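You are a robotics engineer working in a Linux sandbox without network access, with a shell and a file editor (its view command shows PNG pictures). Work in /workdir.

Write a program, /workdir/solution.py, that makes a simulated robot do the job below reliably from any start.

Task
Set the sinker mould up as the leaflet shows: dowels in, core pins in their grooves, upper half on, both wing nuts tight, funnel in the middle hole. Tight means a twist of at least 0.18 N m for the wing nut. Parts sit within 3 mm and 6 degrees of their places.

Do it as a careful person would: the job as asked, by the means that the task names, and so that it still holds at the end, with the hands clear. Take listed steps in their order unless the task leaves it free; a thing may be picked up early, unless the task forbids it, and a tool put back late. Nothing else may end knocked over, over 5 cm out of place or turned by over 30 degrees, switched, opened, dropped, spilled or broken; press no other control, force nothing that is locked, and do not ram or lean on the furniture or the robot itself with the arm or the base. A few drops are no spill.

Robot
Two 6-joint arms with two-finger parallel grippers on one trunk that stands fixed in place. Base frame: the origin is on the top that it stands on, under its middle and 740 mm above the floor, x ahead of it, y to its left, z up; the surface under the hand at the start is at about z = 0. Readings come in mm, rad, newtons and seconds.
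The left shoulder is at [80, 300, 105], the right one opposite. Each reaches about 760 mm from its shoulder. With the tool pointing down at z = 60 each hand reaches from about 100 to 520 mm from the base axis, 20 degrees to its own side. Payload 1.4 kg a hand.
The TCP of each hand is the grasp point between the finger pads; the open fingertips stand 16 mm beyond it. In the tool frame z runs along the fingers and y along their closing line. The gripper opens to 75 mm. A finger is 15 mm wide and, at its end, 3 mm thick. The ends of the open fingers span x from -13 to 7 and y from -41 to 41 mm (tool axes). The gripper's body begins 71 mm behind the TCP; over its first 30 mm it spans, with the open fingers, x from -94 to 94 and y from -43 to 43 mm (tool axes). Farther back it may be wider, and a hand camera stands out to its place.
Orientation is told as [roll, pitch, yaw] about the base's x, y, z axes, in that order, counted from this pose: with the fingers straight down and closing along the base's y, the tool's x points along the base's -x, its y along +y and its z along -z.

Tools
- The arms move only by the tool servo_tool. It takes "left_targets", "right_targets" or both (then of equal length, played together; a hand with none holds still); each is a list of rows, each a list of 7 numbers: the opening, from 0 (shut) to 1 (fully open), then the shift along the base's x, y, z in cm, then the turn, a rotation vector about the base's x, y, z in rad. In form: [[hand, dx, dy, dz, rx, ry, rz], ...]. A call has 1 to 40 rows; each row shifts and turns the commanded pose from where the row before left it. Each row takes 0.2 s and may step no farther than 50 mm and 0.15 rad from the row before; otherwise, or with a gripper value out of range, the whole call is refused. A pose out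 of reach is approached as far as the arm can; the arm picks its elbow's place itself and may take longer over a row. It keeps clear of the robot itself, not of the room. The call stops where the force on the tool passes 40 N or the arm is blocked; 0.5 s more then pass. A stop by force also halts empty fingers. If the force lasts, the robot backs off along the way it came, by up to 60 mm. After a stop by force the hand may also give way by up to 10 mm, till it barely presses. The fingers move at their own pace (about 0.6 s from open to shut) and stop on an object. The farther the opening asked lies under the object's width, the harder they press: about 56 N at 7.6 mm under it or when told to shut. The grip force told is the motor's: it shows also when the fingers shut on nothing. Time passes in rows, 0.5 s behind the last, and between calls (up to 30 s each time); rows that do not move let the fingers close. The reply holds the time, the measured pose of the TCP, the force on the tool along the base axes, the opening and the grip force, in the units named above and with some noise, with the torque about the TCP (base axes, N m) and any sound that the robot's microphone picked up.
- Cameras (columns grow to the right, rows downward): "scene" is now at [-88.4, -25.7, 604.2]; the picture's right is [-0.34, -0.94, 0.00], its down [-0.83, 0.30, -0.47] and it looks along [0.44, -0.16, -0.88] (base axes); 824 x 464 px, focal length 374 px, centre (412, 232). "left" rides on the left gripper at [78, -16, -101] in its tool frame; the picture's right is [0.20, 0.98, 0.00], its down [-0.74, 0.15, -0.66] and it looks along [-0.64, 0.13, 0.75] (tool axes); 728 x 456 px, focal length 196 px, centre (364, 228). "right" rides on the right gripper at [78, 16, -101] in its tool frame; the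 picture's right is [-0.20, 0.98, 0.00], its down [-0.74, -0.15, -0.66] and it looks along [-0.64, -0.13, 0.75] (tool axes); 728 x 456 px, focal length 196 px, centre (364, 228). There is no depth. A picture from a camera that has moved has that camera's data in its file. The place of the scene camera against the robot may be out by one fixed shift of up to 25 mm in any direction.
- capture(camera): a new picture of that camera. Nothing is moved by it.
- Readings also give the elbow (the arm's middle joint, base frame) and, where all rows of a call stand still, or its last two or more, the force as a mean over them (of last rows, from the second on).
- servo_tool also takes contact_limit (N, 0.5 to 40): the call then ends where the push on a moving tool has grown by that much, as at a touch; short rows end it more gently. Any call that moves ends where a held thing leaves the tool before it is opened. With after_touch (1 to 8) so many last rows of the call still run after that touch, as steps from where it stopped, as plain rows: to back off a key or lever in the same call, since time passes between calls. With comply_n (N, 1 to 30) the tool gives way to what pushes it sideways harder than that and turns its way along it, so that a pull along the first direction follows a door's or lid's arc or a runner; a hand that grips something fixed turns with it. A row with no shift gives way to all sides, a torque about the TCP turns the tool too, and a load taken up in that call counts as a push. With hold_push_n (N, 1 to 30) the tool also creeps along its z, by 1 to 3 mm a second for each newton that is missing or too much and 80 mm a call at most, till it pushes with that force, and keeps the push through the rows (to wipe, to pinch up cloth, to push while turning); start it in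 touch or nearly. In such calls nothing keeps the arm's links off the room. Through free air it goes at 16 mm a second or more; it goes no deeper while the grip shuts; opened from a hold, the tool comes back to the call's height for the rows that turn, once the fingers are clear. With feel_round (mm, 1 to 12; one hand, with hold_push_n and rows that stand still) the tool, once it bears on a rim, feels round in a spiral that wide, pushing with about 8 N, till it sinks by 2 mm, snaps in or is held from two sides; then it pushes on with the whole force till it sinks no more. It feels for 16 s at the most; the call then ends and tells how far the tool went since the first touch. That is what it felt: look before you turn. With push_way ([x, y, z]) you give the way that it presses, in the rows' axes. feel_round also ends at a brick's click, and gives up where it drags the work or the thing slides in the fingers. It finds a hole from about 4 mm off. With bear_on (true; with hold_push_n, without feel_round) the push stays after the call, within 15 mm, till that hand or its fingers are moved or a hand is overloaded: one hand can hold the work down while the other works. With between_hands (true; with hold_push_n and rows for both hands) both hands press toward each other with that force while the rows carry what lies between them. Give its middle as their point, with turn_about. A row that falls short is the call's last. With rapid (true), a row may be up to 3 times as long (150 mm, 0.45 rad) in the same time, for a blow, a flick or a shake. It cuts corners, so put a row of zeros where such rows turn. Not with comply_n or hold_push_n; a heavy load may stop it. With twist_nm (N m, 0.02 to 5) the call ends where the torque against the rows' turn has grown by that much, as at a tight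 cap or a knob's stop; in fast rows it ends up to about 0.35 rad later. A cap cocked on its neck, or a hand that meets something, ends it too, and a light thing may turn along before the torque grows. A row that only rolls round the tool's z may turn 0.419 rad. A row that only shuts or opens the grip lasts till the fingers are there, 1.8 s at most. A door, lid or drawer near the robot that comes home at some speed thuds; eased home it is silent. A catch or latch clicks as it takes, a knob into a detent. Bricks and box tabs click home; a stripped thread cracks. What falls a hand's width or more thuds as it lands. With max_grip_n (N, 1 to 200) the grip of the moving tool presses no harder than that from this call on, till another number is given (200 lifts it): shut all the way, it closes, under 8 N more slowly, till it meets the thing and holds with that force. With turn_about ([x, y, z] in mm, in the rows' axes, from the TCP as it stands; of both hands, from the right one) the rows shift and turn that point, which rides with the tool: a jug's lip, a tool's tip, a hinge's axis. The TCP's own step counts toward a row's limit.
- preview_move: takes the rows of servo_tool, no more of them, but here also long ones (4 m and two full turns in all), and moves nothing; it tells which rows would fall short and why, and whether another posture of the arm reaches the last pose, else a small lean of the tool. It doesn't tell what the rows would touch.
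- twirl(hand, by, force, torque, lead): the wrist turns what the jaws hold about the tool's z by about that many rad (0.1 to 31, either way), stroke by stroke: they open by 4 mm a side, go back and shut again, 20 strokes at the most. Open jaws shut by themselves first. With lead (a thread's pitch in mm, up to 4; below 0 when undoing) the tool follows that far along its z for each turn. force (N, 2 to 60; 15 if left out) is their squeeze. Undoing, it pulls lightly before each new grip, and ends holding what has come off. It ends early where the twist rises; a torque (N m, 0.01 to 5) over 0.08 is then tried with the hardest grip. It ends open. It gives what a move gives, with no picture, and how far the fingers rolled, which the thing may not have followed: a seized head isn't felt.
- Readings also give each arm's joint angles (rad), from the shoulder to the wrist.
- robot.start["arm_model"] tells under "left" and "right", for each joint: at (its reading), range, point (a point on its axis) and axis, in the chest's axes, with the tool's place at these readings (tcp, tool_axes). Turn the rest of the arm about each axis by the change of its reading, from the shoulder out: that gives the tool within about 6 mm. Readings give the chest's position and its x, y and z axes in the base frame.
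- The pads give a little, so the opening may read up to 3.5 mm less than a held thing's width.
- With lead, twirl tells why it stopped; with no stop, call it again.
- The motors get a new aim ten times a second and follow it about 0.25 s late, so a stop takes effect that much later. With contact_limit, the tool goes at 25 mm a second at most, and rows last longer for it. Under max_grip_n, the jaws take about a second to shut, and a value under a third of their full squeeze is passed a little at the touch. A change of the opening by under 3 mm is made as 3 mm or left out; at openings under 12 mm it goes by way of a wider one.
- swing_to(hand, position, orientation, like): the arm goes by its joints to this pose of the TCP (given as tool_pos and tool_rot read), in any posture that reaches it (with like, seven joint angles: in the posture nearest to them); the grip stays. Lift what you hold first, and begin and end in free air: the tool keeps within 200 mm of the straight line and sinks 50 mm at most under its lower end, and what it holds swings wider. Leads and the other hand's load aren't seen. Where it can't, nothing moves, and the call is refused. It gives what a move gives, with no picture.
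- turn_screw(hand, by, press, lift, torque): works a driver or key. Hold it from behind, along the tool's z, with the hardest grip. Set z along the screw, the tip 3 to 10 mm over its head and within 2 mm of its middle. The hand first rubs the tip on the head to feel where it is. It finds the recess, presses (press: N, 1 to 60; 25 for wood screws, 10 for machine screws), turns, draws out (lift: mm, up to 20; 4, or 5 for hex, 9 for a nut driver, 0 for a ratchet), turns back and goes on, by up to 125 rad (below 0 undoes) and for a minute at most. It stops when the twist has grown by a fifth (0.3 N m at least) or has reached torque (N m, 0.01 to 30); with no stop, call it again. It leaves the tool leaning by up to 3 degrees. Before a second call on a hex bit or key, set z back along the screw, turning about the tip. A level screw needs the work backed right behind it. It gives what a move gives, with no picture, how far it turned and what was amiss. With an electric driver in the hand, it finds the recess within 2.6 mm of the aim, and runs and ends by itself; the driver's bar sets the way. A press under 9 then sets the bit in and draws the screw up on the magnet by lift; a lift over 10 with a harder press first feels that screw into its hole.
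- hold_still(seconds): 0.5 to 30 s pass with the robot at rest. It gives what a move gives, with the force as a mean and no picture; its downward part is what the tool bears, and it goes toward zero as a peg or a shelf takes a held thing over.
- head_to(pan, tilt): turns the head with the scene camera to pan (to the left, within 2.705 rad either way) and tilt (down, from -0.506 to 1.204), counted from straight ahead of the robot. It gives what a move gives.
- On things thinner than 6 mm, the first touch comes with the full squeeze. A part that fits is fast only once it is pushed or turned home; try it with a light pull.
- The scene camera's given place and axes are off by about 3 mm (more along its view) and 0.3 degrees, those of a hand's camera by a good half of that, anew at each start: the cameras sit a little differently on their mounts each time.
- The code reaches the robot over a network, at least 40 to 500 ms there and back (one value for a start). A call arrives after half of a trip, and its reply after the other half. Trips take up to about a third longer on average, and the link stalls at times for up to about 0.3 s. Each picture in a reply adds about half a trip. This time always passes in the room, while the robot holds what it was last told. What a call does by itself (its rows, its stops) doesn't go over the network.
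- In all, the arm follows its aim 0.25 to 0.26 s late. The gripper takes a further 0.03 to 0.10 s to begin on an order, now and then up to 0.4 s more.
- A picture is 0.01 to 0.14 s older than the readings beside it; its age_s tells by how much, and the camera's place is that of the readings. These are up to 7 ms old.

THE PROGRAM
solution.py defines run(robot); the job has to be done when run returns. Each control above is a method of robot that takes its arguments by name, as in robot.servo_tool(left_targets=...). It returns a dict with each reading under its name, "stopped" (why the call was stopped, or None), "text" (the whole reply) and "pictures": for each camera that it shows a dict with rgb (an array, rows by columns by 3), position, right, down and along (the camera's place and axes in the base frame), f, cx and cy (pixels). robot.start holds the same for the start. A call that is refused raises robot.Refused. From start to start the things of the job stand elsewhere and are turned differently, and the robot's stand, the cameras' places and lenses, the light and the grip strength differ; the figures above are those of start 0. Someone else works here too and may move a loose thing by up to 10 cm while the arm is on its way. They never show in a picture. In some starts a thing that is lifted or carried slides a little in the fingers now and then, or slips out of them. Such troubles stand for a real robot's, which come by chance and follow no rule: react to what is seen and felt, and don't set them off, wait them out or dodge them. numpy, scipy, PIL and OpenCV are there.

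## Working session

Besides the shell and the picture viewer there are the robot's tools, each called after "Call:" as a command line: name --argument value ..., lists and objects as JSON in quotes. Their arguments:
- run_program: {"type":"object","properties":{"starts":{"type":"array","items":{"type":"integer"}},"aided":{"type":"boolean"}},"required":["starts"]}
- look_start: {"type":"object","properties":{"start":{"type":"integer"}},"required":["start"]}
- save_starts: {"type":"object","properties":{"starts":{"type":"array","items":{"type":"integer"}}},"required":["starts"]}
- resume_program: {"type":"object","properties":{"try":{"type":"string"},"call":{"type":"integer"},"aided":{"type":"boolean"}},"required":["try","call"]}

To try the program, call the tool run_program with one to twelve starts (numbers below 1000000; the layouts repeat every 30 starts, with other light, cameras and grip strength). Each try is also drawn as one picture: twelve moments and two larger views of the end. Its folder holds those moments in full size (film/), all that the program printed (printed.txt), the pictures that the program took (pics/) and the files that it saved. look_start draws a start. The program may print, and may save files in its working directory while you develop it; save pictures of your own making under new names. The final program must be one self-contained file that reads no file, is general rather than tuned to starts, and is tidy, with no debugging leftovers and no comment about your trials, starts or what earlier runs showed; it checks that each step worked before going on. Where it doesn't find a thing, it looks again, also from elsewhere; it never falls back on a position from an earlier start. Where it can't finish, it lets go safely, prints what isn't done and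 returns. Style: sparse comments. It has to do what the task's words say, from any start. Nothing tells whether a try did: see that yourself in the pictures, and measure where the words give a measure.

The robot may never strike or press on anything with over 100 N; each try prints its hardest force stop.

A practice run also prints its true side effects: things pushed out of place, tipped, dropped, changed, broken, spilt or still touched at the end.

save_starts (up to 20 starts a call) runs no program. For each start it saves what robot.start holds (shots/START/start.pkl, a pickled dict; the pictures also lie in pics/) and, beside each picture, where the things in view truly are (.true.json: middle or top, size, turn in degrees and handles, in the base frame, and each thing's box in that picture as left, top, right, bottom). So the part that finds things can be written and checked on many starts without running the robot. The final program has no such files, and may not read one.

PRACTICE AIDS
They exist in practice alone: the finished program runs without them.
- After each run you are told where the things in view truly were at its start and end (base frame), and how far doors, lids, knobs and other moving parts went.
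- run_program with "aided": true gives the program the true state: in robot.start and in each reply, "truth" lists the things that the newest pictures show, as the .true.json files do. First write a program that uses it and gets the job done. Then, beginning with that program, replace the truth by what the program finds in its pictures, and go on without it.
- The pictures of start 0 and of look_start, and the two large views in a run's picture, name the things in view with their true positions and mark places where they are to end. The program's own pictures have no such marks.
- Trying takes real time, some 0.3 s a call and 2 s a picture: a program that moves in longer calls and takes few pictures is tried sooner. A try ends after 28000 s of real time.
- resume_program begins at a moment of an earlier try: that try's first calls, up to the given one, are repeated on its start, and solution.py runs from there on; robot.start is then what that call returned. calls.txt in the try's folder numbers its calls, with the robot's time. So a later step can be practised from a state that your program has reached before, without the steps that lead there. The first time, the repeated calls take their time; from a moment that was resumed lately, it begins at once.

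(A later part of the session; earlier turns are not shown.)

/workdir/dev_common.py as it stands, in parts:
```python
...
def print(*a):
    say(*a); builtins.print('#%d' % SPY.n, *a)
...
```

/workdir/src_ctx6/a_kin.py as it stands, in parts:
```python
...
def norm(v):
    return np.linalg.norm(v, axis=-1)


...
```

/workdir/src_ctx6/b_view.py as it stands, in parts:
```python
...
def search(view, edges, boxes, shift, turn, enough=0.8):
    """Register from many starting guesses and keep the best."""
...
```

```bash
cd /workdir; cat t_h.py; grep -h -E "PLAN TEST|shut|GAPS|Setback" runs/033_start64/notes.txt | head -60
```

```text
import sys,re,numpy as np
rows=[]
for run in sys.argv[1:]:
    cur=None
    for l in open(f'runs/{run}/notes.txt'):
        l=re.sub(r'\s+',' ',l).replace('[ ','[').replace(' ]',']').strip()
        if l.startswith('PLAN'):
            w=l.split(); cur=dict(run=run[-7:],test=w[1]=='TEST',plan=l,p=int(re.search(r' p(-?\d+)',l).group(1)),tune=tuple(map(float,w[-4:])),tries=0,fail=None); rows.append(cur)
        elif cur is not None:
            v=lambda k=0:np.array(re.findall(r'\[([^]]*)\]',l)[k].split(),float)
            if 'at grip' in l: cur.update(tries=cur['tries']+1,miss=v(0),shift=v(1),roll=float(l.split()[-1]),n=l.split()[0])
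            elif ' shut ' in l: cur.update(S=v(0)[:3],gap=float(l.split()[-1]))
            elif 'lifted' in l and 'err' in l: cur.update(err=v(1),held=v(2))
            elif 'Setback' in l: cur['fail']=l[:60]
        if l.startswith('RSS'): print(run,l)
T=[r for r in rows if r['test'] and 'gap' in r]
print(len(rows),'moves',len(T),'tests',sum(bool(r['fail']) for r in T),'failed; others failed',sum(bool(r['fail']) for r in rows if not r['test']))
def stat(name,R):
    E=[np.linalg.norm(r['err']) for r in R if 'err' in r]
    print(name,len(R),'fail',sum(bool(r['fail']) for r in R),'gap %.2f'%np.median([r['gap'] for r in R]),'low',sum(r['gap']<37.45 for r in R),'err %.1f/%.1f'%(np.median(E),np.percentile(E,90)),'S %.1f'%np.median([np.linalg.norm(r['S']) for r in R]),'tries %.2f'%np.mean([r['tries'] for r in R]))
for k,name in enumerate(('play','roll','fwd','press')):
    for x in sorted({r['tune'][k] for r in T}): stat('%s=%s'%(name,x),[r for r in T if r['tune'][k]==x])
for s in (1,-1): stat('p%+d'%s,[r for r in T if r['p']*s>0])
print('rolls',np.percentile([abs(r['roll']) for r in T],[10,50,90,100]))
for r in rows:
    if r['fail']: print(r['run'],r.get('n'),r['test'],'p',r['p'],r['tune'],r.get('miss'),r.get('roll'),r.get('S'),r.get('gap'),r['fail'][8:])
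PLAN TEST 7.1 right 39 75,-239,31 y-100 p-14 r0 -> 80,-235,31 y90 p-14 r0 0.25 4.0 15
#71 shut 39 r [-2.4  0.5 -0.   0.4  0.4 -0. ] F [ 0.3 -1.2  4. ] M [-0.02  0.08  0.04] gap 37.8
GAPS [37.8, 37.4, 37.4]
Setback the right hand was stopped: stopped in row 9 (right hand): the held thing left the tool; the commanded pose is now the measured one
#92 shut 32 r [-0.1 -0.2 -1.6 -0.1  0.2 -0.1] F [0.5 0.3 0.4] M [0.03 0.03 0.01] gap 30.2
Setback the right hand was stopped: stopped in row 5 (right hand): the held thing left the tool; the commanded pose is now the measured one
#111 shut 32 r [ 0.3  1.2 -1.2  0.1 -0.2 -0.2] F [0.6 0.2 0.6] M [ 0.06  0.04 -0.02] gap 30.6
PLAN TEST 6.6 right 39 80,-243,31 y90 p14 r0 -> 9,-124,31 y90 p14 r0 0.25 1.5 15
#142 shut 39 r [-2.1 -0.2 -0.7 -0.2  0.2  0. ] F [ 0.2 -0.   2.7] M [-0.01  0.11 -0.03] gap 38.2
GAPS [38.2, 19.4]
Setback the wing nut slipped out of the fingers
#174 shut 39 r [ 1.9 -0.3  0.   0.1 -0.5 -0. ] F [ 0.1 -0.4  3.1] M [-0.01  0.01 -0.01] gap 38.2
PLAN TEST 6.0 right 39 78,-244,31 y-90 p-14 r0 -> 80,-235,31 y90 p-14 r0 0.25 1.5 25
#201 shut 39 r [-1.7  0.2 -0.4  0.2  0.1 -0.1] F [ 0.  -0.7  2.3] M [-0.06  0.04  0.  ] gap 38.2
GAPS [38.2, 38.2, 37.8]
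PLAN TEST 6.3 right 39 81,-234,31 y-91 p14 r0 -> 79,-244,31 y90 p14 r0 0.9 4.0 25
Setback a move leaves the reach of the right arm
PLAN TEST 9.2 right 39 81,-233,33 y91 p-22 r0 -> 9,-126,33 y-90 p-22 r0 0.25 1.5 55
#238 shut 39 r [ 0.7 -0.2 -0.5  0.  -0.2 -0. ] F [2.2 2.1 2.4] M [ 0.07  0.08 -0.02] gap 37.8
GAPS [37.8, 37.8, 37.8]
PLAN TEST 9.5 right 39 11,-124,31 y-90 p-14 r0 -> 80,-235,31 y90 p-14 r0 0.25 4.0 15
#271 shut 39 r [-1.   0.2 -0.4 -0.   0.3  0.2] F [ 0.  -0.8  4.2] M [-0.07  0.13  0.  ] gap 38.2
GAPS [38.2, 38.2, 38.2]
PLAN TEST 7.1 right 39 81,-234,31 y-90 p14 r0 -> 9,-124,31 y90 p14 r0 0.25 1.5 15
#304 shut 39 r [ 0.1 -0.4 -0.3  0.  -0.   0.2] F [0.2 0.4 2.5] M [ 0.   -0.06  0.01] gap 38.2
GAPS [38.2, 38.2, 38.2]
Setback the right hand was stopped: stopped in row 12 (right hand): the held thing left the tool; the commanded pose is now the measured one
#338 shut 40 r [-0.4 -0.4 -2.  -0.1  0.3  0. ] F [0.2 0.2 0.2] M [ 0.01  0.01 -0.01] gap 38.2
#373 shut 39 r [ 0.3 -0.1 -0.9 -0.2 -0.5 -0.1] F [ 1.8 -1.  -0.4] M [ 0.   -0.03 -0.01] gap 38.2
PLAN TEST 5.1 right 39 77,-245,31 y90 p14 r0 -> 79,-244,31 y90 p14 r0 0.25 1.5 25
#400 shut 39 r [-2.4 -0.5 -0.7 -0.1  0.3 -0.1] F [ 0.9 -0.2  3.8] M [ 0.02  0.12 -0.03] gap 38.2
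GAPS [38.2, 38.2, 38.2]
PLAN TEST 5.7 right 39 79,-244,31 y88 p14 r0 -> 80,-235,31 y-90 p14 r0 0.6 1.5 15
#441 shut 39 r [-1.3 -0.5 -0.6 -0.1  0.2 -0.4] F [0.5 0.1 2.6] M [ 0.01  0.1  -0.01] gap 38.5
GAPS [38.5, 38.5, 38.5]
Setback the right hand was stopped: stopped in row 8 (right hand): the held thing left the tool; the commanded pose is now the measured one
#462 shut 39 r [-0.7  0.7 -2.   0.1  0.3  0.1] F [ 0.1 -0.4  0.2] M [0.01 0.03 0.02] gap 38.2
Setback the right hand was stopped: stopped in row 6 (right hand): the held thing left the tool; the commanded pose is now the measured one
#481 shut 32 r [-0.5 -3.2  2.9 -1.3  0.  -0.2] F [-1.2 -0.7  0.6] M [ 0.14 -0.09 -0.08] gap 8.3
Setback the wing nut slipped out of the fingers
#498 shut 39 r [ 0.7  1.6 -0.  -0.  -0.5  0.2] F [ 2.  -1.3  0.1] M [ 0.07 -0.11 -0.03] gap 38.5
PLAN TEST 5.8 right 39 78,-244,31 y-89 p-14 r0 -> 79,-244,31 y-90 p-14 r0 0.6 4.0 15
#525 shut 39 r [-2.   0.2 -1.1  0.1  0.3 -0.1] F [-0.5 -1.3  4. ] M [-0.01  0.07 -0.01] gap 38.5
GAPS [38.5, 38.5, 38.5]
PLAN TEST 5.3 right 39 77,-243,31 y91 p14 r0 -> 79,-244,31 y90 p14 r0 0.6 4.0 55
#554 shut 39 r [-2.3 -0.5 -1.1 -0.1  0.4 -0.2] F [-1.1 -0.2  4.7] M [0.01 0.12 0.02] gap 37.8
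GAPS [37.8, 37.8, 37.8]
PLAN TEST 5.5 right 39 79,-243,31 y86 p14 r0 -> 80,-235,31 y-90 p14 r0 0.6 4.0 25
#587 shut 39 r [-1.8 -1.  -0.5 -0.1  0.2 -0.3] F [-0.7 -0.2  3.5] M [-0.04  0.06 -0.01] gap 38.5
GAPS [38.5, 38.5, 38.5]
PLAN TEST 6.4 right 39 81,-234,31 y-91 p14 r0 -> 80,-235,31 y-90 p14 r0 0.25 4.0 25
#620 shut 39 r [ 2.6  0.  -0.4  0.2 -0.7  0.3] F [0.6 0.6 3.1] M [ 0.   -0.05  0.02] gap 38.2
GAPS [38.2, 38.2, 38.2]
PLAN TEST 7.3 right 39 82,-234,31 y-91 p14 r0 -> 9,-124,31 y90 p14 r0 0.6 4.0 25
#649 shut 39 r [ 1.2  0.5 -0.6  0.2 -0.4  0.2] F [1.  0.2 3.1] M [-0.02 -0.01  0.01] gap 38.2
GAPS [38.2, 38.2, 38.2]
PLAN TEST 10.4 right 39 8,-125,31 y-90 p-22 r0 -> 12,-125,31 y-60 p-22 r0 0.25 4.0 15
#688 shut 39 r [-0.8  0.3 -0.2  0.4  0.4  0. ] F [-0.3 -1.5  4.4] M [-0.09  0.16  0.03] gap 38.2
GAPS [38.2, 38.2, 38.2]
PLAN TEST 7.9 right 39 13,-126,31 y-64 p-14 r0 -> 80,-232,31 y90 p-14 r0 0.6 1.5 25
```

```bash
cd /workdir; cat > t_h2.py <<'EOF'
import sys,re,numpy as np,glob
rows=[]
for run in sorted(glob.glob('runs/033_*')):
    cur=None
    for l in open(f'{run}/notes.txt'):
        l=re.sub(r'\s+',' ',l).replace('[ ','[').replace(' ]',']').strip()
        if l.startswith('PLAN'):
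            w=l.split(); cur=dict(run=run[-7:],test=w[1]=='TEST',plan=l,p=int(re.search(r' p(-?\d+)',l).group(1)),tune=tuple(map(float,w[-3:])),tries=0,fail=None); rows.append(cur)
        elif cur is not None:
            v=lambda k=0:np.array(re.findall(r'\[([^]]*)\]',l)[k].replace(',',' ').split(),float)
            if 'at grip' in l: cur.update(tries=cur['tries']+1,miss=v(0),shift=v(1),roll=float(l.split()[-1]),n=l.split()[0])
            elif ' shut ' in l: cur.update(S=v(0)[:3],gap=float(l.split()[-1]))
            elif l.startswith('GAPS'): cur['gaps']=v(0)
            elif 'lifted' in l and 'err' in l: cur.update(err=v(1),held=v(2))
            elif 'Setback' in l and not cur['fail']: cur['fail']=l[:90]
T=[r for r in rows if r['test'] and 'gap' in r]
slip=lambda r: bool(r['fail']) and ('left the tool' in r['fail'] or 'slipped' in r['fail'])
print(len(rows),'moves',len(T),'tests',sum(slip(r) for r in T),'slipped; others',sum(slip(r) for r in rows if not r['test']),'of',sum(not r['test'] for r in rows))
def stat(name,R):
    if not R: return
    E=[np.linalg.norm(r['err']) for r in R if 'err' in r]
    print(name,len(R),'slip',sum(slip(r) for r in R),'gap %.2f'%np.median([r['gap'] for r in R]),'creep',sum('gaps' in r and r['gaps'][-1]<r['gaps'][0]-.2 for r in R),'err %.1f/%.1f'%(np.median(E),np.percentile(E,90)),'tries %.2f'%np.mean([r['tries'] for r in R]))
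for k,name in enumerate(('roll','press','force')):
    for x in sorted({r['tune'][k] for r in T}): stat('%s=%s'%(name,x),[r for r in T if r['tune'][k]==x])
for s in (1,-1): stat('p%+d'%s,[r for r in T if r['p']*s>0])
for lo,hi in((0,2),(2,3),(3,4),(4,5),(5,99)): stat('relroll %d-%d'%(lo,hi),[r for r in T if lo<=abs(r['roll'])<hi])
for r in rows:
    if r['fail']: print(r['run'],r.get('n'),r['test'],'p',r['p'],r['tune'],r.get('miss'),r.get('roll'),r.get('gap'),r.get('gaps'),r['fail'][8:40])
EOF
python3 t_h2.py
```

```text
191 moves 139 tests 6 slipped; others 1 of 50
roll=0.25 60 slip 4 gap 38.00 creep 6 err 1.1/1.9 tries 1.32
roll=0.6 41 slip 1 gap 38.30 creep 1 err 1.1/2.1 tries 1.32
roll=0.9 38 slip 1 gap 38.20 creep 1 err 1.4/2.6 tries 1.61
press=1.5 71 slip 4 gap 38.10 creep 5 err 1.2/2.1 tries 1.35
press=4.0 68 slip 2 gap 38.10 creep 3 err 1.3/2.2 tries 1.44
force=15.0 51 slip 3 gap 38.20 creep 4 err 1.2/2.2 tries 1.53
force=25.0 44 slip 0 gap 38.20 creep 1 err 1.2/1.8 tries 1.34
force=55.0 44 slip 3 gap 37.90 creep 3 err 1.3/2.3 tries 1.30
p+1 86 slip 4 gap 38.10 creep 4 err 1.1/2.3 tries 1.34
p-1 53 slip 2 gap 38.10 creep 4 err 1.4/1.9 tries 1.49
relroll 0-2 2 slip 0 gap 38.05 creep 1 err 0.7/0.9 tries 1.50
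relroll 2-3 1 slip 0 gap 37.80 creep 0 err 1.2/1.2 tries 2.00
relroll 3-4 1 slip 0 gap 38.50 creep 0 err 1.4/1.4 tries 1.00
relroll 5-99 135 slip 6 gap 38.10 creep 7 err 1.2/2.1 tries 1.39
start64 #70 True p -14 (0.25, 4.0, 15.0) [ 0.5  0.6 -0.7] 1.0 37.8 [37.8 37.4 37.4] the right hand was stopped: stop
start64 #91 False p 0 (0.25, 1.5, 25.0) [-1.3  0.7 -0.7] 23.0 30.2 None the right hand was stopped: stop
start64 #141 True p 14 (0.25, 1.5, 15.0) [-1.2 -0.1 -0.9] 16.0 38.2 [38.2 19.4] the wing nut slipped out of the 
start64 None True p 14 (0.9, 4.0, 25.0) None None None None a move leaves the reach of the r
start64 #303 True p 14 (0.25, 1.5, 15.0) [ 2.4  0.1 -2.3] 18.0 38.2 [38.2 38.2 38.2] the right hand was stopped: stop
start64 #440 True p 14 (0.6, 1.5, 15.0) [ 0.4 -1.  -1.7] 15.0 38.5 [38.5 38.5 38.5] the right hand was stopped: stop
start64 #461 False p -43 (0.25, 1.5, 25.0) [-1.3  1.6 -0.9] -2.0 38.2 None the right hand was stopped: stop
start64 #480 False p 0 (0.25, 1.5, 25.0) [ 0.9 -1.1  0.6] 22.0 8.3 None the wing nut slipped out of the 
start64 #749 True p 14 (0.9, 1.5, 25.0) [ 0.7 -0.5 -2.4] 18.0 38.2 [38.2 38.2 38.2] the right hand was stopped: stop
start64 #798 True p 14 (0.25, 1.5, 15.0) [-1.  -0.4 -2.3] -17.0 38.2 [38.2 22.7] the wing nut slipped out of the 
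start66 #380 True p 14 (0.9, 4.0, 25.0) [ 1.9 -1.  -0.2] -12.0 14.4 None the fingers closed to 14 mm on t
start66 #548 True p -14 (0.6, 4.0, 15.0) [-2.2  0.4 -1.7] -11.0 38.0 [38.  8.] the wing nut slipped out of the 
start66 #736 True p 14 (0.6, 1.5, 15.0) [1.2 0.5 0.1] 15.0 38.4 [38.4 38.4 38.4] the right hand was stopped: stop
start71 #221 True p -14 (0.25, 1.5, 55.0) [-0.8 -0.7 -0.6] 15.0 37.7 [37.7  0. ] the wing nut slipped out of the 
start71 #458 True p 14 (0.25, 1.5, 25.0) [-0.3  1.1 -0.1] -16.0 38.0 [38. 38. 38.] the right hand was stopped: stop
start76 #517 True p 14 (0.25, 1.5, 55.0) [-0.5  0.1 -0.1] -16.0 37.7 [37.7 37.7  0. ] the wing nut slipped out of the 
start83 #167 True p 14 (0.9, 4.0, 55.0) [ 0.4  0.9 -3.3] -14.0 38.1 [38.1  0. ] the wing nut slipped out of the 
start83 #307 True p -22 (0.6, 1.5, 25.0) [-0.5  1.1 -1. ] -16.0 38.1 [38.1 38.1 38.1] the right hand was stopped: stop
start83 #723 True p -22 (0.25, 1.5, 55.0) [-1.3 -0.1 -0.2] 15.0 37.8 [37.8 37.8 37.8] the right hand was stopped: stop
```

```bash
cd /workdir; cat src/j_skill.py
```

```text
# ---------------------------------------------------------------- handling one part

ENTRY = {DOWEL: 9, UPPER: 33, FUNNEL: 12}
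HOPS = np.vstack([0 * Z, 0 * Z, lathe((2.4, 0), n=6)[[0, 3, 1, 4, 2, 5]], 0 * Z, lathe((4.4, 0), n=10)])
TUNE = dict(roll=0.25, press=1.5)
TWIST, PITCH, NUT_OPENING = 0.27, 1.25, 62


def squared(kind, held, width):
    """The pose in the hand that a part takes once the flat pads have closed on it."""
    grips = inv(kind.grips[kind.widths == width][:, None]) @ inv(kind.alike)
    lines = np.unique(grips[..., 1, :].reshape(-1, 4).round(3), axis=0)
    line = lines[(lines[:, :3] @ held[1, :3]).argmax()]
    if kind.round and abs(line[2]) < 0.5:
        line = np.r_[unit(held[1, :3] * (1, 1, 0)), 0]
    turn = swing(held[:3, :3] @ line[:3], Y)
    return pose(turn @ held[:3, :3], vec(held[0, 3], line[3], held[2, 3]))


def yaw_of(T, near):
    return near + wrap(np.arctan2(-T[0, 1], T[1, 1]) - near)


class Carry:
    """A part on its way in a hand."""

    def __init__(self, eyes, part, move):
        self.eyes, self.bench, self.part, self.move = eyes, eyes.bench, part, move
        self.hand, self.kind, self.held = move.hand, move.station.kind, None

    @property
    def T(self):
        return self.hand.T @ self.held

    def holding(self):
        return self.held is not None and self.hand.gap > max(self.gap - 4, 0.4 * self.gap)

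    def look(self):
        if not self.holding():
            raise Lost('the %s slipped out of the fingers' % self.kind.name)
        view = self.bench.look(self.hand, [apply(self.held, piece) for piece in self.kind.pieces], True)
        mark(self)
        return view

    def play(self, T, most=9):
        """The widest opening of the fingers that has room at this pose."""
        relief = self.bench.relief([self.part])
        for play in range(most, 3, -1):
            gap = min(self.move.width + 2 * play, 75)
            if relief.headroom(np.array([T, backed(T, 15)]), hand_cloud(gap), [4]).min() > 0.8:
                return gap
        return self.move.width + 2 * PLAY

    def close_in(self):
        """Bring the open fingers round the part and check by eye that it lies between them. Gives its pose."""
        bench, hand, part, move = self.bench, self.hand, self.part, self.move
        relief = bench.relief([part])
        grip = inv(levelled(self.kind, part.T, relief)) @ move.start @ move.grip
        low = self.kind in (NUT, DOWEL) and abs(part.T[2, 2]) < 0.7
        hand.opening = self.play(move.start @ move.grip, 5 if low else 9) / 75
        bench.travel(hand, backed(move.start @ move.grip))
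        view = bench.look(hand)
        self.eyes.refresh(part, view)
        flat = levelled(self.kind, part.T, relief)
        target = flat @ grip
        if low and self.kind is NUT:
            roll = gap_to(flat, part.T)[3:] * TUNE['roll']
            target = nudged(flat, np.r_[20 * norm(roll) * Z - 1.7 * flat[:3, 2], roll]) @ grip
        shift = self.eyes.apparent(part, view)
        hand.straight(backed(shifted(target, shift), 22))
        for _ in range(3):
            hand.glide(shifted(target, shift), target[:3, 2], 15, 1.5, 1)
            room = relief.headroom(shifted(hand.T, -shift)[None], hand_cloud(hand.gap), [0])[0, 0]
            lower = np.clip(room, 0, 4.5) * low
            if lower:
                hand.sink(lower + TUNE['press'])
            shift = self.eyes.apparent(part, bench.look(hand))
            miss = apply(inv(shifted(target, shift - lower / 2 * Z)), hand.T[:3, 3])
            say('#%d' % SPY.n, 'at grip %.1f' % room, 'miss', miss.round(1), 'shift', shift.round(1), 'roll %.0f' % np.degrees(np.arcsin(part.T[2, 0])))
            if abs(miss[1]) < (1.1 if low else 2) and norm(miss) < 3.5 or norm(miss) > 12:
                break
        if norm(miss) > 6 or low and abs(miss[1]) > 2.8:
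            raise Missed('the hand does not get to the %s' % self.kind.name)
        return shifted(flat, shift)

    def take(self):
        hand, part, move = self.hand, self.part, self.move
        T = self.close_in()
        before = hand.T
        hand.grip(0, self.kind.force)
        state('shut %d' % move.width, hand, before)
        if abs(hand.gap + 1.5 - move.width) > 3 if self.kind is part.kind else hand.gap < 0.8:
            raise Missed('the fingers closed to %.0f mm on the %s' % (hand.gap, self.kind.name))
        self.held, self.gap = squared(self.kind, inv(hand.T) @ T, move.width), hand.gap
        self.origin = self.T
        self.look()
        part.T = None
        hand.straight(shifted(hand.T, move.lift * Z))
        self.look()
        note('lifted', part, 0, self.T, self.held[:3, 3])

    def bring(self, T):
        self.bench.travel(self.hand, T @ inv(self.held), load=[apply(self.held, self.kind.cloud)])
        self.look()
        note('brought', self.part, 0, self.T)

    def aligned(self, end):
        """Of the poses that look the same as this one, the one that keeps the hand nearest to the planned pose."""
        options = end @ self.kind.alike
        return options[norm((options @ inv(self.held) - end @ self.move.grip)[:, :3, :3].reshape(-1, 9)).argmin()]

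    def aim(self, T):
        """Come down to T, look, and come down again if that shows the part to be off."""
        for _ in range(2):
            self.hand.glide(T @ inv(self.held), -Z)
            self.look()
            note('hover', self.part, 0, self.T, (self.T - T)[:3, 3].round(1))
            if norm((self.T - T)[:2, 3]) < 0.95:
                return
        self.hand.glide(T @ inv(self.held), -Z)

    def insert(self, end, entry, least=4.5):
        """Lower the part to its end pose; entry is how far above that it meets the rim. If it does, try beside."""
        hand = self.hand
        for k, offset in enumerate(HOPS):
            hover = shifted(end, offset + (entry + 3) * Z)
            self.aim(hover) if k < 2 else hand.glide(hover @ inv(self.held), -Z)
            hand.sink(self.T[2, 3] - end[2, 3] - max(entry - 9, 0))
            state('sunk' + ' AGAIN' * bool(k), hand, end @ inv(self.held))
            if not self.holding():
                raise Lost('the %s slipped out of the fingers' % self.kind.name)
            if self.T[2, 3] - end[2, 3] < entry - least:
                if entry > 9:
                    hand.sink(entry - 9)
                self.look()
                note('in', self.part, 0, self.T)
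                return
            hand.sink(-14)
        raise Trouble('the %s does not go in' % self.kind.name)

    def lay(self, end):
        self.hand.glide(shifted(end, 5 * Z) @ inv(self.held), -Z)
        self.hand.sink(self.T[2, 3] - end[2, 3] + 1)
        state('laid', self.hand, end @ inv(self.held))
        self.look()
        note('laid', self.part, 0, self.T)

    def slide_home(self, x):
        """Push a pin along its groove till the ferrule nears the mould."""
        for _ in range(4):
            if self.T[0, 3] < x:
                self.hand.straight(shifted(self.hand.T, min(x + 1.2 - self.T[0, 3], 3) * X), 1.5)
                note('pushed', self.part, 0, self.T, self.hand.force)

    def start_thread(self, point):
        """Set the nut on its stud and give it the first half turn."""
        middle = free_yaws(self.hand, point).mean()

        def nut(yaw, z):
            R = hand_pose((0, 0, 0), yaw)[:3, :3] @ self.held[:3, :3]
            return pose(swing(R[:, 2], Z) @ R, (*point[:2], z))

        self.bring(nut(middle + np.pi / 2, point[2] + 16))
        self.insert(nut(middle + np.pi / 2, point[2] - 9), 9, 3.5)
        z = self.T[2, 3]
        self.hand.through([nut(yaw, z) @ inv(self.held) for yaw in middle + degrees(83, -90, -7.5)], twist_nm=0.2)
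        state('turned', self.hand)

    def put(self):
        kind, final, end = self.kind, self.move.station.final, self.aligned(self.move.end)
        if final and kind is NUT:
            self.start_thread(end[:3, 3])
        elif final and kind in ENTRY:
            self.bring(shifted(end, (ENTRY[kind] + 16) * Z))
            self.insert(end, ENTRY[kind])
        else:
            self.bring(shifted(end, 16 * Z))
            self.lay(end)
            if final:
                self.slide_home(self.move.station.rest[0, 3])
        self.release()

    def release(self):
        hand = self.hand
        self.part.T, self.held = self.T, None
        hand.grip(max(self.play(hand.T), hand.gap + 4))
        hand.withdraw(BACK_OFF)

    def put_back(self):
        """Set the part down where it came from or on a free spot, or else right here."""
        hand, relief = self.hand, self.bench.relief()
        hand.sink(-25)
        ends = np.array([self.origin] + [grounded(self.kind, pose(R, spot), relief)
                                         for R in about(Z, circle(12)) @ self.origin[:3, :3]
                                         for spot in free_spots([hand], relief, self.kind, 4)])
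        costs = stance_costs(hand, ends @ inv(self.held), self.move.width, 20, relief) + np.sign(np.arange(len(ends)))
        for k in np.argsort(costs)[:min(np.isfinite(costs).sum(), 5)]:
            try:
                self.bring(shifted(ends[k], 16 * Z))
            except NoWay:
                continue
            return self.lay(ends[k])
        room = relief.headroom(hand.T[None], np.vstack([hand_cloud(hand.gap), apply(self.held, self.kind.cloud)]), [2])
        return hand.sink(room[0, 0])

    def give_up(self):
        """Put down what is still held, let go and draw the hand back."""
        if self.holding():
            self.part.T = None
            try:
                self.put_back()
            except Trouble as trouble:
                print('Setback: %s.' % trouble)
        if self.held is not None:
            self.release()
        else:
            self.hand.grip(max(self.play(self.hand.T), self.hand.gap + 4))
            self.hand.withdraw(25)


class Tightening:
    """Runs a wing nut down its stud by half turns, holding it at the wing tips."""

    def __init__(self, eyes, part, seat):
        self.eyes, self.bench, self.part, self.seat = eyes, eyes.bench, part, seat[:3, 3]
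        self.hand = min(turners(self.bench.hands, self.seat), key=lambda hand: norm(hand.foot() - self.seat))
        self.middle, self.drag = free_yaws(self.hand, self.seat).mean(), None

    def over(self, yaw):
        return hand_pose((*self.seat[:2], self.part.place[2] + 10.5), yaw)

    def wings(self):
        """The hand's yaw at which the pads meet the wing tips, with a long stroke ahead and the wings leading a little."""
        yaw = np.arctan2(self.part.T[1, 0], self.part.T[0, 0]) + np.pi / 2 + 0.07
        return self.middle + 0.4 + wrap(yaw - self.middle - 0.4, np.pi)

    def yaw(self):
        return yaw_of(self.hand.T, self.middle)

    def turn_to(self, yaw, **options):
        yaws = np.linspace(self.yaw(), yaw, int(abs(yaw - self.yaw()) / 0.125) + 2)[1:]
        return self.hand.through([self.over(a) for a in yaws], **options)

    def take_hold(self):
        hand, part = self.hand, self.part
        self.turn_to(self.wings())
        views = self.eyes.clear_views(part, [self.bench.look(hand)])
        T = fit(views, NUT, part.T, THREADED)
        if agreement(views, NUT, T) < 0.65:
            T = max((fit(views, NUT, part.T @ pose(about(Z, yaw)), THREADED) for yaw in degrees(0, 165, 15)),
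                    key=lambda T: agreement(views, NUT, T))
        note('stroke', part, agreement(views, NUT, T), T, np.degrees(gap_to(part.T, T)[5]).round(1))
        if agreement(views, NUT, T) < 0.45:
            raise Lost('the wing nut is not as expected on its stud')
        part.T = pose(swing(T[:3, 2], Z) @ T[:3, :3], (*self.seat[:2], max(T[2, 3], self.seat[2])))
        self.turn_to(self.wings())
        hand.grip(0, 200)
        if abs(hand.gap - 37.7) > 2.5:
            raise Missed('the fingers closed to %.0f mm on the wing nut' % hand.gap)

    def stroke(self):
        """Turn as far as the wrist goes. True once the nut is tight. The arm's own drag is measured while it runs free."""
        hand, end, start = self.hand, self.middle - np.pi / 2, self.yaw()
        height, readings, twists = self.part.place[2] - self.seat[2], [], [0.0, 0.0]
        measuring = self.drag is None and height > 3
        if height > 1.5 and not measuring:
            self.turn_to(end, twist_nm=0.15)
        while len(readings) < 40 and self.yaw() > end + 0.12 and hand.gap > 33:
            self.turn_to(max(self.yaw() - (0.2 if twists[-1] < 0.08 else 0.08), end), rest=2)
            readings.append((self.yaw(), hand.torque[2]))
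            twists.append(hand.torque[2] - (0.08 if self.drag is None else np.polyval(self.drag, self.yaw())))
            if min(twists[-1], twists[-2] + 0.05) > TWIST:
                break
        if readings: say('twists', np.array([t for _, t in readings]), hand.gap, hand.force)
        tight = max(min(b, a + 0.05) for a, b in zip(twists, twists[1:])) > TWIST - 0.05 * (hand.gap <= 33)
        if measuring and len(readings) > 8 and not tight:
            self.drag = np.polyfit(*zip(*readings), 2)
        turned = start - self.yaw()
        self.part.T = nudged(self.part.T, np.r_[-PITCH * turned / (2 * np.pi) * Z, -turned * Z])
        hand.grip(NUT_OPENING)
        return tight

    def run(self):
        hand = self.hand
        hand.opening = NUT_OPENING / 75
        self.bench.travel(hand, backed(self.over(self.wings())))
        self.eyes.refresh(self.part, self.bench.look(hand))
        try:
            hand.straight(self.over(self.wings()))
            for _ in range(24):
                self.take_hold()
                if self.stroke():
                    return
            raise Trouble('the wing nut does not get tight')
        finally:
            if hand.gap < 50:
                hand.grip(NUT_OPENING)
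            hand.withdraw(BACK_OFF)
```

```bash
cd /workdir; sed -i 's/cur\[.fail.\]=l\[:90\]/cur["fail"]=l[:200]/' t_h2.py; python3 t_h2.py | head -16; grep -h -B14 "held thing left" runs/033_start71/notes.txt | cut -c1-170; grep -h -B12 "held thing left" runs/033_start83/notes.txt | cut -c1-170
```

```text
191 moves 139 tests 14 slipped; others 3 of 50
roll=0.25 60 slip 8 gap 38.00 creep 6 err 1.1/1.9 tries 1.32
roll=0.6 41 slip 4 gap 38.30 creep 1 err 1.1/2.1 tries 1.32
roll=0.9 38 slip 2 gap 38.20 creep 1 err 1.4/2.6 tries 1.61
press=1.5 71 slip 11 gap 38.10 creep 5 err 1.2/2.1 tries 1.35
press=4.0 68 slip 3 gap 38.10 creep 3 err 1.3/2.2 tries 1.44
force=15.0 51 slip 7 gap 38.20 creep 4 err 1.2/2.2 tries 1.53
force=25.0 44 slip 3 gap 38.20 creep 1 err 1.2/1.8 tries 1.34
force=55.0 44 slip 4 gap 37.90 creep 3 err 1.3/2.3 tries 1.30
p+1 86 slip 9 gap 38.10 creep 4 err 1.1/2.3 tries 1.34
p-1 53 slip 5 gap 38.10 creep 4 err 1.4/1.9 tries 1.49
relroll 0-2 2 slip 1 gap 38.05 creep 1 err 0.7/0.9 tries 1.50
relroll 2-3 1 slip 0 gap 37.80 creep 0 err 1.2/1.2 tries 2.00
relroll 3-4 1 slip 0 gap 38.50 creep 0 err 1.4/1.4 tries 1.00
relroll 5-99 135 slip 13 gap 38.10 creep 7 err 1.2/2.1 tries 1.39
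start64 #70 True p -14 (0.25, 4.0, 15.0) [ 0.5  0.6 -0.7] 1.0 37.8 [37.8 37.4 37.4] the right hand was stopped: stop
#192 at grip 1.6 miss [-1.7 -0.  -1.3] shift [ 0.2 -0.3  0.2] roll 15
#193 shut 39 r [-1.6 -0.  -0.8 -0.   0.3 -0.2] F [ 0.2 -0.9  3.6] M [-0.12  0.08  0.02] gap 38.3
#196 lifted wing nut 0.00 [  30.7 -240.5   31.2] t90 | err [ 0.7 -1.5  0.2] t89 [ 0.71 -0.   13.29]
GAPS [38.3, 38.3, 38.3]
#200 brought wing nut 0.00 [  31.3 -241.4   40.1] t90 | err [ 0.3 -1.4  1.1] t86
#205 laid r [ 1.  -0.3  0.8 -0.1 -0.1  0.1] F [0.3 0.1 1.8] M [-0.02  0.04  0.01] gap 38.3
#206 laid wing nut 0.00 [  30.5 -239.8   22.6] t90 | err [ 0.5 -0.8  0.6] t87
#210 examine wing nut 0.87 [  29.5 -239.7   21.8] t89 | err [ 0.5  0.3 -0.2] t90
#212 examine wing nut 0.86 [  29.3 -239.8   21.8] t91 | err [ 0.3  0.2 -0.2] t90
PLAN TEST 6.5 right 39 31,-243,31 y-60 p-14 r0 -> 27,-235,31 y119 p-14 r0 0.25 1.5 55
#214 refresh wing nut 0.88 [  29.4 -239.8   21.6] t91 | err [ 0.4  0.2 -0.4] t90
#221 at grip 1.7 miss [-0.8 -0.7 -0.6] shift [ 0.3 -0.2 -0. ] roll 15
#222 shut 39 r [-0.8 -0.5 -0.6  0.2  0.4 -0.1] F [ 0.9 -0.7  3.3] M [-0.13  0.04  0.01] gap 37.7
#225 lifted wing nut 0.00 [  28.  -240.1   32.1] t90 | err [ 0.  -1.1  0.1] t90 [ 1.07 -0.   11.  ]
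   #226 servo_tool STOP stopped in row 40 (right hand): the held thing left the tool; the commanded pose is now the measured one []
--
#430 shut 39 r [ 0.1 -1.  -1.2 -0.3 -0.3 -0. ] F [-0.6 -0.5  4.8] M [-0.06  0.01  0.  ] gap 38.3
#433 lifted wing nut 0.00 [  26.7 -240.7   31.2] t89 | err [-0.3  0.3  0.2] t89 [ 0.44 -0.   13.96]
GAPS [38.3, 38.3, 38.3]
#437 brought wing nut 0.00 [  28.6 -240.9   39.1] t90 | err [ 0.6  0.1 -0.9] t90
#442 laid r [ 0.8 -0.2  1.5  0.1 -0.4  0.2] F [0.9 0.4 1.1] M [-0.01  0.04 -0.03] gap 38.3
#443 laid wing nut 0.00 [  30.8 -239.4   23.3] t90 | err [-0.2 -0.4 -0.7] t90
#447 examine wing nut 0.84 [  30.3 -239.7   21.8] t92 | err [ 1.3  0.3 -0.2] t90
#449 examine wing nut 0.85 [  29.8 -239.6   21.8] t89 | err [ 0.8  0.4 -0.2] t90
PLAN TEST 7.3 right 39 27,-235,33 y-58 p14 r0 -> 29,-244,33 y90 p14 r0 0.25 1.5 25
#451 refresh wing nut 0.87 [  29.8 -239.6   21.5] t89 | err [ 0.8  0.4 -0.5] t90
#458 at grip 4.2 miss [-0.3  1.1 -0.1] shift [-0.1  0.1 -0.1] roll -16
#459 shut 39 r [-1.4 -0.  -0.3 -0.1  0.3 -0. ] F [0.2 0.  3.3] M [-0.02  0.08  0.03] gap 38.0
#462 lifted wing nut 0.00 [  28.9 -240.3   30.9] t90 | err [ 0.9 -0.3 -0.1] t90 [-0.43 -0.   11.36]
GAPS [38.0, 38.0, 38.0]
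   #465 servo_tool STOP stopped in row 13 (right hand): the held thing left the tool; the commanded pose is now the measured one []
Setback the right hand was stopped: stopped in row 13 (right hand): the held thing left the tool; the commanded pose is now the measured one
#152 laid wing nut 0.00 [ -39.7 -339.6    8. ] t90 | err [0.3 0.4 0. ] t90
#156 JUMP right [-0.2 -0.7  0.6  0.1  0.1 -0.1] (37, 38) 2.0
#156 examine wing nut 0.86 [ -40.6 -340.8    7.8] t88 | err [-0.6 -0.8 -0.2] t90
#158 examine wing nut 0.85 [ -40.6 -340.7    7.8] t90 | err [-0.6 -0.7 -0.2] t90
PLAN TEST 5.5 right 39 -40,-336,17 y-89 p14 r0 -> -40,-344,17 y90 p14 r0 0.9 4.0 55
#160 refresh wing nut 0.84 [ -40.2 -340.7    7.4] t90 | err [-0.2 -0.7 -0.6] t90
#167 JUMP right [ 0.   0.6  0.1  0.  -0.2  0.1] (47, 48) 2.0
#167 at grip 3.1 miss [ 0.4  0.9 -3.3] shift [ 0.   0.  -0.4] roll -14
#168 shut 39 r [-4.  -0.  -1.3  0.1  1.   0.1] F [-4.2  0.6 10.9] M [-0.02  0.21 -0.03] gap 38.1
#169 JUMP right [-0.3  0.1  0.   0.  -0.3  0.1] (47, 48) 2.0
#171 JUMP right [ 0.1  0.1 -0.6 -0.   0.1  0. ] (46, 47) 2.0
#171 lifted wing nut 0.00 [ -41.2 -341.1   14.7] t90 | err [-0.2 -0.1 -1.3] t90 [-0.16 -0.   15.96]
   #172 servo_tool STOP stopped in row 30 (right hand): the held thing left the tool; the commanded pose is now the measured one []
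--
#285 laid r [ 0.1 -0.1  1.4 -0.   0.1 -0. ] F [0.7 0.2 3.5] M [ 0.01  0.06 -0.02] gap 38.1
#286 JUMP right [-0.2  0.2 -0.9  0.  -0.1  0. ] (54, 56) 2.0
#286 laid wing nut 0.00 [ -40.  -339.9    8.3] t90 | err [-0.   0.1 -0.7] t86
#290 examine wing nut 0.86 [ -41.5 -340.4    7.8] t92 | err [ 0.5  0.6 -0.2] t90
#292 examine wing nut 0.83 [ -41.6 -340.6    7.7] t92 | err [ 0.4  0.4 -0.3] t90
PLAN TEST 8.2 right 39 -44,-335,19 y122 p-22 r0 -> -43,-345,19 y-120 p-22 r0 0.6 1.5 25
#294 refresh wing nut 0.46 [ -41.6 -340.4    7.7] t91 | err [ 0.4  0.6 -0.3] t90
#301 at grip 2.8 miss [-0.7 -1.4 -2. ] shift [-0.4  0.1 -0.5] roll -16
#307 at grip 2.4 miss [-0.5  1.1 -1. ] shift [-0.2  0.3  0.5] roll -16
#308 shut 39 r [ 2.8 -1.9 -0.4 -0.4 -0.3 -0.3] F [-3.1  1.3  3.9] M [-0.01  0.07 -0.03] gap 38.1
#311 lifted wing nut 0.00 [ -44.6 -340.1   22.4] t90 | err [-1.6  2.9  0.4] t89 [-3.39 -0.   13.26]
GAPS [38.1, 38.1, 38.1]
   #314 servo_tool STOP stopped in row 5 (right hand): the held thing left the tool; the commanded pose is now the measured one []
Setback the right hand was stopped: stopped in row 5 (right hand): the held thing left the tool; the commanded pose is now the measured one
--
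#696 brought wing nut 0.00 [ -38.8 -340.3   22.7] t90 | err [ 0.2  0.7 -0.3] t90
#701 laid r [-0.5 -0.   0.4  0.1 -0.3 -0.1] F [-0.2  0.4  1.4] M [ 0.04  0.02 -0.04] gap 38.5
#702 laid wing nut 0.00 [ -40.6 -339.7    7.8] t90 | err [-0.6  0.3 -1.2] t90
#706 examine wing nut 0.89 [ -38.1 -339.2    7.8] t90 | err [-0.1 -0.2 -0.2] t90
#708 examine wing nut 0.84 [ -38.  -339.2    7.7] t89 | err [-0.  -0.2 -0.3] t90
PLAN TEST 7.4 right 39 -41,-334,19 y120 p-22 r0 -> -43,-345,19 y-120 p-22 r0 0.25 1.5 55
#710 refresh wing nut 0.78 [ -38.3 -339.     7.4] t89 | err [-0.3 -0.  -0.6] t90
#717 at grip 2.1 miss [-0.1 -1.6 -0.9] shift [-0.5  0.1 -0.6] roll 15
#723 at grip 1.7 miss [-1.3 -0.1 -0.2] shift [-0.6 -0.4  0.1] roll 15
#724 shut 39 r [ 2.1  0.3  0.2  0.2 -0.4  0.2] F [-0.1  1.1  3.6] M [0.07 0.11 0.01] gap 37.8
#727 lifted wing nut 0.00 [ -38.9 -339.4   19.9] t90 | err [ 0.1  0.6 -0.1] t90 [-0.11 -0.   12.79]
GAPS [37.8, 37.8, 37.8]
   #730 servo_tool STOP stopped in row 37 (right hand): the held thing left the tool; the commanded pose is now the measured one []
Setback the right hand was stopped: stopped in row 37 (right hand): the held thing left the tool; the commanded pose is now the measured one
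```

```bash
cd /workdir; ls runs/033_start76 runs/033_start76/film; grep -n -E "Setback|PLAN" runs/033_start76/notes.txt | cut -c1-150; cat dev_common.py
```

```text
runs/033_start76:
calls.txt
film
film.png
log.pkl
notes.txt
pics
printed.txt
solution.py

runs/033_start76/film:
00_0s.png
01_32s.png
02_83s.png
03_140s.png
04_199s.png
05_286s.png
06_448s.png
07_624s.png
08_775s.png
09_909s.png
10_1119s.png
11_1265s.png
18:PLAN TEST 7.0 right 39 120,-132,31 y43 p14 r0 -> 25,-237,31 y-30 p14 r0 0.6 1.5 25
29:PLAN wing nut 5.3 right 39 29,-241,31 y-30 p0 r0 -> 28,-240,31 y30 p0 r0 0.25 1.5 25
39:PLAN wing nut 5.0 right 39 28,-241,31 y32 p0 r0 -> 26,-238,31 y-30 p0 r0 0.25 1.5 25
49:PLAN TEST 6.3 right 39 24,-238,30 y-32 p14 r0 -> 24,-239,30 y0 p14 r0 0.6 4.0 15
62:PLAN TEST 6.6 right 39 27,-240,30 y2 p14 r0 -> 24,-239,30 y0 p14 r0 0.9 1.5 15
75:PLAN wing nut 5.7 right 39 29,-240,31 y0 p0 r0 -> 31,-243,31 y120 p0 r0 0.25 1.5 25
86:PLAN wing nut 5.4 right 39 33,-244,31 y-52 p0 r0 -> 32,-244,31 y-60 p0 r0 0.25 1.5 25
96:PLAN wing nut 5.7 right 39 32,-242,31 y125 p0 r0 -> 28,-240,31 y30 p0 r0 0.25 1.5 25
108:PLAN wing nut 5.2 right 39 25,-242,31 y30 p0 r0 -> 31,-243,31 y120 p0 r0 0.25 1.5 25
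118:PLAN TEST 8.0 right 39 33,-243,31 y122 p14 r0 -> 25,-242,31 y30 p14 r0 0.25 4.0 15
129:PLAN TEST 6.0 right 39 27,-243,31 y33 p14 r0 -> 25,-237,31 y-30 p14 r0 0.9 4.0 25
140:PLAN TEST 6.5 right 39 28,-240,31 y-29 p14 r0 -> 25,-237,31 y-30 p14 r0 0.25 4.0 15
151:PLAN TEST 6.3 right 39 25,-236,30 y-25 p14 r0 -> 24,-239,30 y0 p14 r0 0.25 1.5 55
162:PLAN TEST 6.6 right 39 25,-239,31 y-1 p14 r0 -> 25,-242,31 y30 p14 r0 0.6 4.0 15
173:PLAN TEST 5.9 right 39 24,-244,31 y31 p14 r0 -> 25,-242,31 y30 p14 r0 0.25 1.5 55
180:Setback the wing nut slipped out of the fingers
183:PLAN TEST 6.5 right 39 15,-238,31 y31 p14 r0 -> 25,-239,31 y0 p14 r0 0.9 4.0 25
194:PLAN wing nut 6.4 right 39 28,-238,31 y-3 p0 r0 -> 26,-238,31 y-30 p0 r0 0.25 1.5 25
204:PLAN TEST 6.5 right 39 25,-237,30 y-29 p14 r0 -> 24,-239,30 y0 p14 r0 0.25 4.0 15
216:PLAN wing nut 6.0 right 39 30,-240,31 y-3 p0 r0 -> 28,-241,31 y59 p0 r0 0.25 1.5 25
227:PLAN wing nut 5.7 right 39 28,-240,31 y55 p0 r0 -> 28,-240,31 y30 p0 r0 0.25 1.5 25
237:PLAN TEST 5.7 right 39 26,-242,30 y24 p14 r0 -> 24,-239,30 y0 p14 r0 0.6 4.0 15
248:PLAN TEST 6.6 right 39 27,-239,31 y0 p14 r0 -> 25,-242,31 y30 p14 r0 0.9 1.5 25
259:PLAN wing nut 5.1 right 39 26,-239,31 y28 p0 r0 -> 30,-241,31 y120 p0 r0 0.25 1.5 25
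270:PLAN TEST 8.3 right 39 32,-243,31 y120 p14 r0 -> 32,-244,31 y120 p14 r0 0.6 4.0 25
281:PLAN TEST 7.5 right 39 30,-244,31 y119 p14 r0 -> 29,-244,31 y90 p14 r0 0.25 4.0 25
292:PLAN TEST 6.4 right 39 28,-245,30 y87 p14 r0 -> 24,-239,30 y0 p14 r0 0.25 1.5 55
303:PLAN TEST 6.0 right 39 24,-239,31 y0 p14 r0 -> 22,-239,31 y0 p14 r0 0.25 4.0 25


import pickle, time, builtins
OUT = []
PROFILE = False
cv2.setNumThreads(1)
CAP = 1700
def say(*a):
    OUT.append(' '.join(str(x) for x in a))
def print(*a):
    say(*a); builtins.print('#%d' % SPY.n, *a)
np.set_printoptions(precision=2, suppress=True, linewidth=170)
DEG = vec(1, 1, 1, 57.3, 57.3, 57.3)
LOG = []
NAMES = {'funnel': 'pouring funnel', 'wing nut': 'wing nut', 'dowel': 'steel dowel', 'core pin': 'core pin', 'upper half': 'upper mould half'}
class Spy:
    def __init__(self, robot):
        self.r, self.start, self.Refused, self.truth, self.n = robot, robot.start, robot.Refused, robot.start.get('truth', []), 0
        b = [t for t in self.truth if t['name'] == 'casting board']
        self.b = vec(*b[0]['centre'][:2], 0) if b else np.zeros(3)
    def __getattr__(self, name):
        def call(**kw):
            self.n += 1
            if self.n > CAP: raise RuntimeError('cap')
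            r = getattr(self.r, name)(**kw)
            if name == 'capture': self.truth = r.get('truth', [])
            else:
                if r.get('stopped') or 'sound' in r['text'].lower() or 'heard' in r['text'].lower(): say('   #%d' % self.n, name, 'STOP', r.get('stopped'), [l for l in r['text'].split('\n') if 'sound' in l.lower() or 'heard' in l.lower()])
            return r
        return call
    def true(self, kind, p):
        c = [t for t in self.truth if t['name'] == NAMES[kind.name]]
        if not c: return None
        t = min(c, key=lambda t: norm(vec(*t['centre']) - self.b - p))
        return vec(*t['centre']) - self.b, t['tilt'], t['yaw']
SPY = None
def spy(robot):
    global SPY
    SPY = Spy(robot)
    return SPY
def flush():
    with open('log.pkl', 'ab') as f:
        while LOG: pickle.dump(LOG.pop(0), f)
def keep(view, tag='', **kw):
    flush()
    ok, jpg = cv2.imencode('.png', view.picture['rgb'])
    LOG.append(dict(pic=dict(view.picture, rgb=None), png=jpg, T=view.T, tool=view.tool, gap=getattr(view, 'gap', 0), tag=tag, n=SPY.n,
                    truth=[dict(t, centre=vec(*t['centre']) - SPY.b) for t in SPY.truth],
                    gains=view.rgb.sum((0, 1)) / view.picture['rgb'].sum((0, 1)), hidden=np.packbits(view.hidden > 0), **kw))
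_look, _over = Bench.look, Bench.overview
def look(self, hand, *a, **k):
    v = _look(self, hand, *a, **k); keep(v, hand.side, parts=[(p.kind.name, p.T) for p in self.parts], fit=v.fit, jump=v.jump)
    if norm(v.jump[:3]) > 3 and len(hand.sightings) > 4 or v.doubt > 1.9: say('#%d' % SPY.n, 'JUMP', hand.side, (v.jump * DEG).round(1), v.fit, '%.1f' % v.doubt)
    return v
def over(self):
    v = _over(self); keep(v, 'scene', base=self.base, leaflet=self.leaflet); return v
Bench.look, Bench.overview = look, over
def tilt(T): return np.degrees(np.arccos(np.clip(T[2, 2], -1, 1)))
def note(what, part, score=0, T=None, *more):
    if T is None: return say('#%d' % SPY.n, what, part.kind.name, 'none')
    t = SPY.true(part.kind, T[:3, 3])
    say('#%d' % SPY.n, what, part.kind.name, '%.2f' % score, T[:3, 3].round(1), 't%.0f' % tilt(T), '' if t is None else '| err %s t%s' % ((T[:3, 3] - t[0]).round(1), t[1]), *more)
def save():
    flush(); open('notes.txt', 'w').write('\n'.join(OUT) + '\n')
def state(tag, h, T=None):
    say('#%d' % SPY.n, tag, h.side[0], h.T[:3, 3].round(1) if T is None else (gap_to(T, h.T) * DEG).round(1), 'F', h.force.round(1), 'M', h.torque, 'gap', h.gap)
def show(T):
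    return '%d,%d,%d y%d p%d r%d' % (*T[:3, 3], np.degrees(np.arctan2(-T[0, 1], T[1, 1])), np.degrees(np.arcsin(-T[2, 0])), np.degrees(np.arcsin(T[2, 1])))
def mark(c):
    LOG[-1].update(held=c.held, kind=c.kind.name, carry=id(c), width=c.move.width)
_run = run
def run(robot):
    robot = spy(robot)
    import cProfile, pstats, resource
    pr = cProfile.Profile(time.process_time) if PROFILE else None
    try:
        pr.runcall(_run, robot) if pr else _run(robot)
    except Exception:
        import traceback; t = traceback.format_exc(); print('cap' if t.endswith('cap\n') else t[-600:])
    finally:
        say('RSS', resource.getrusage(0).ru_maxrss // 1000, 'CPU', int(time.process_time()))
        if pr: pr.dump_stats('prof.out')
        save()
```

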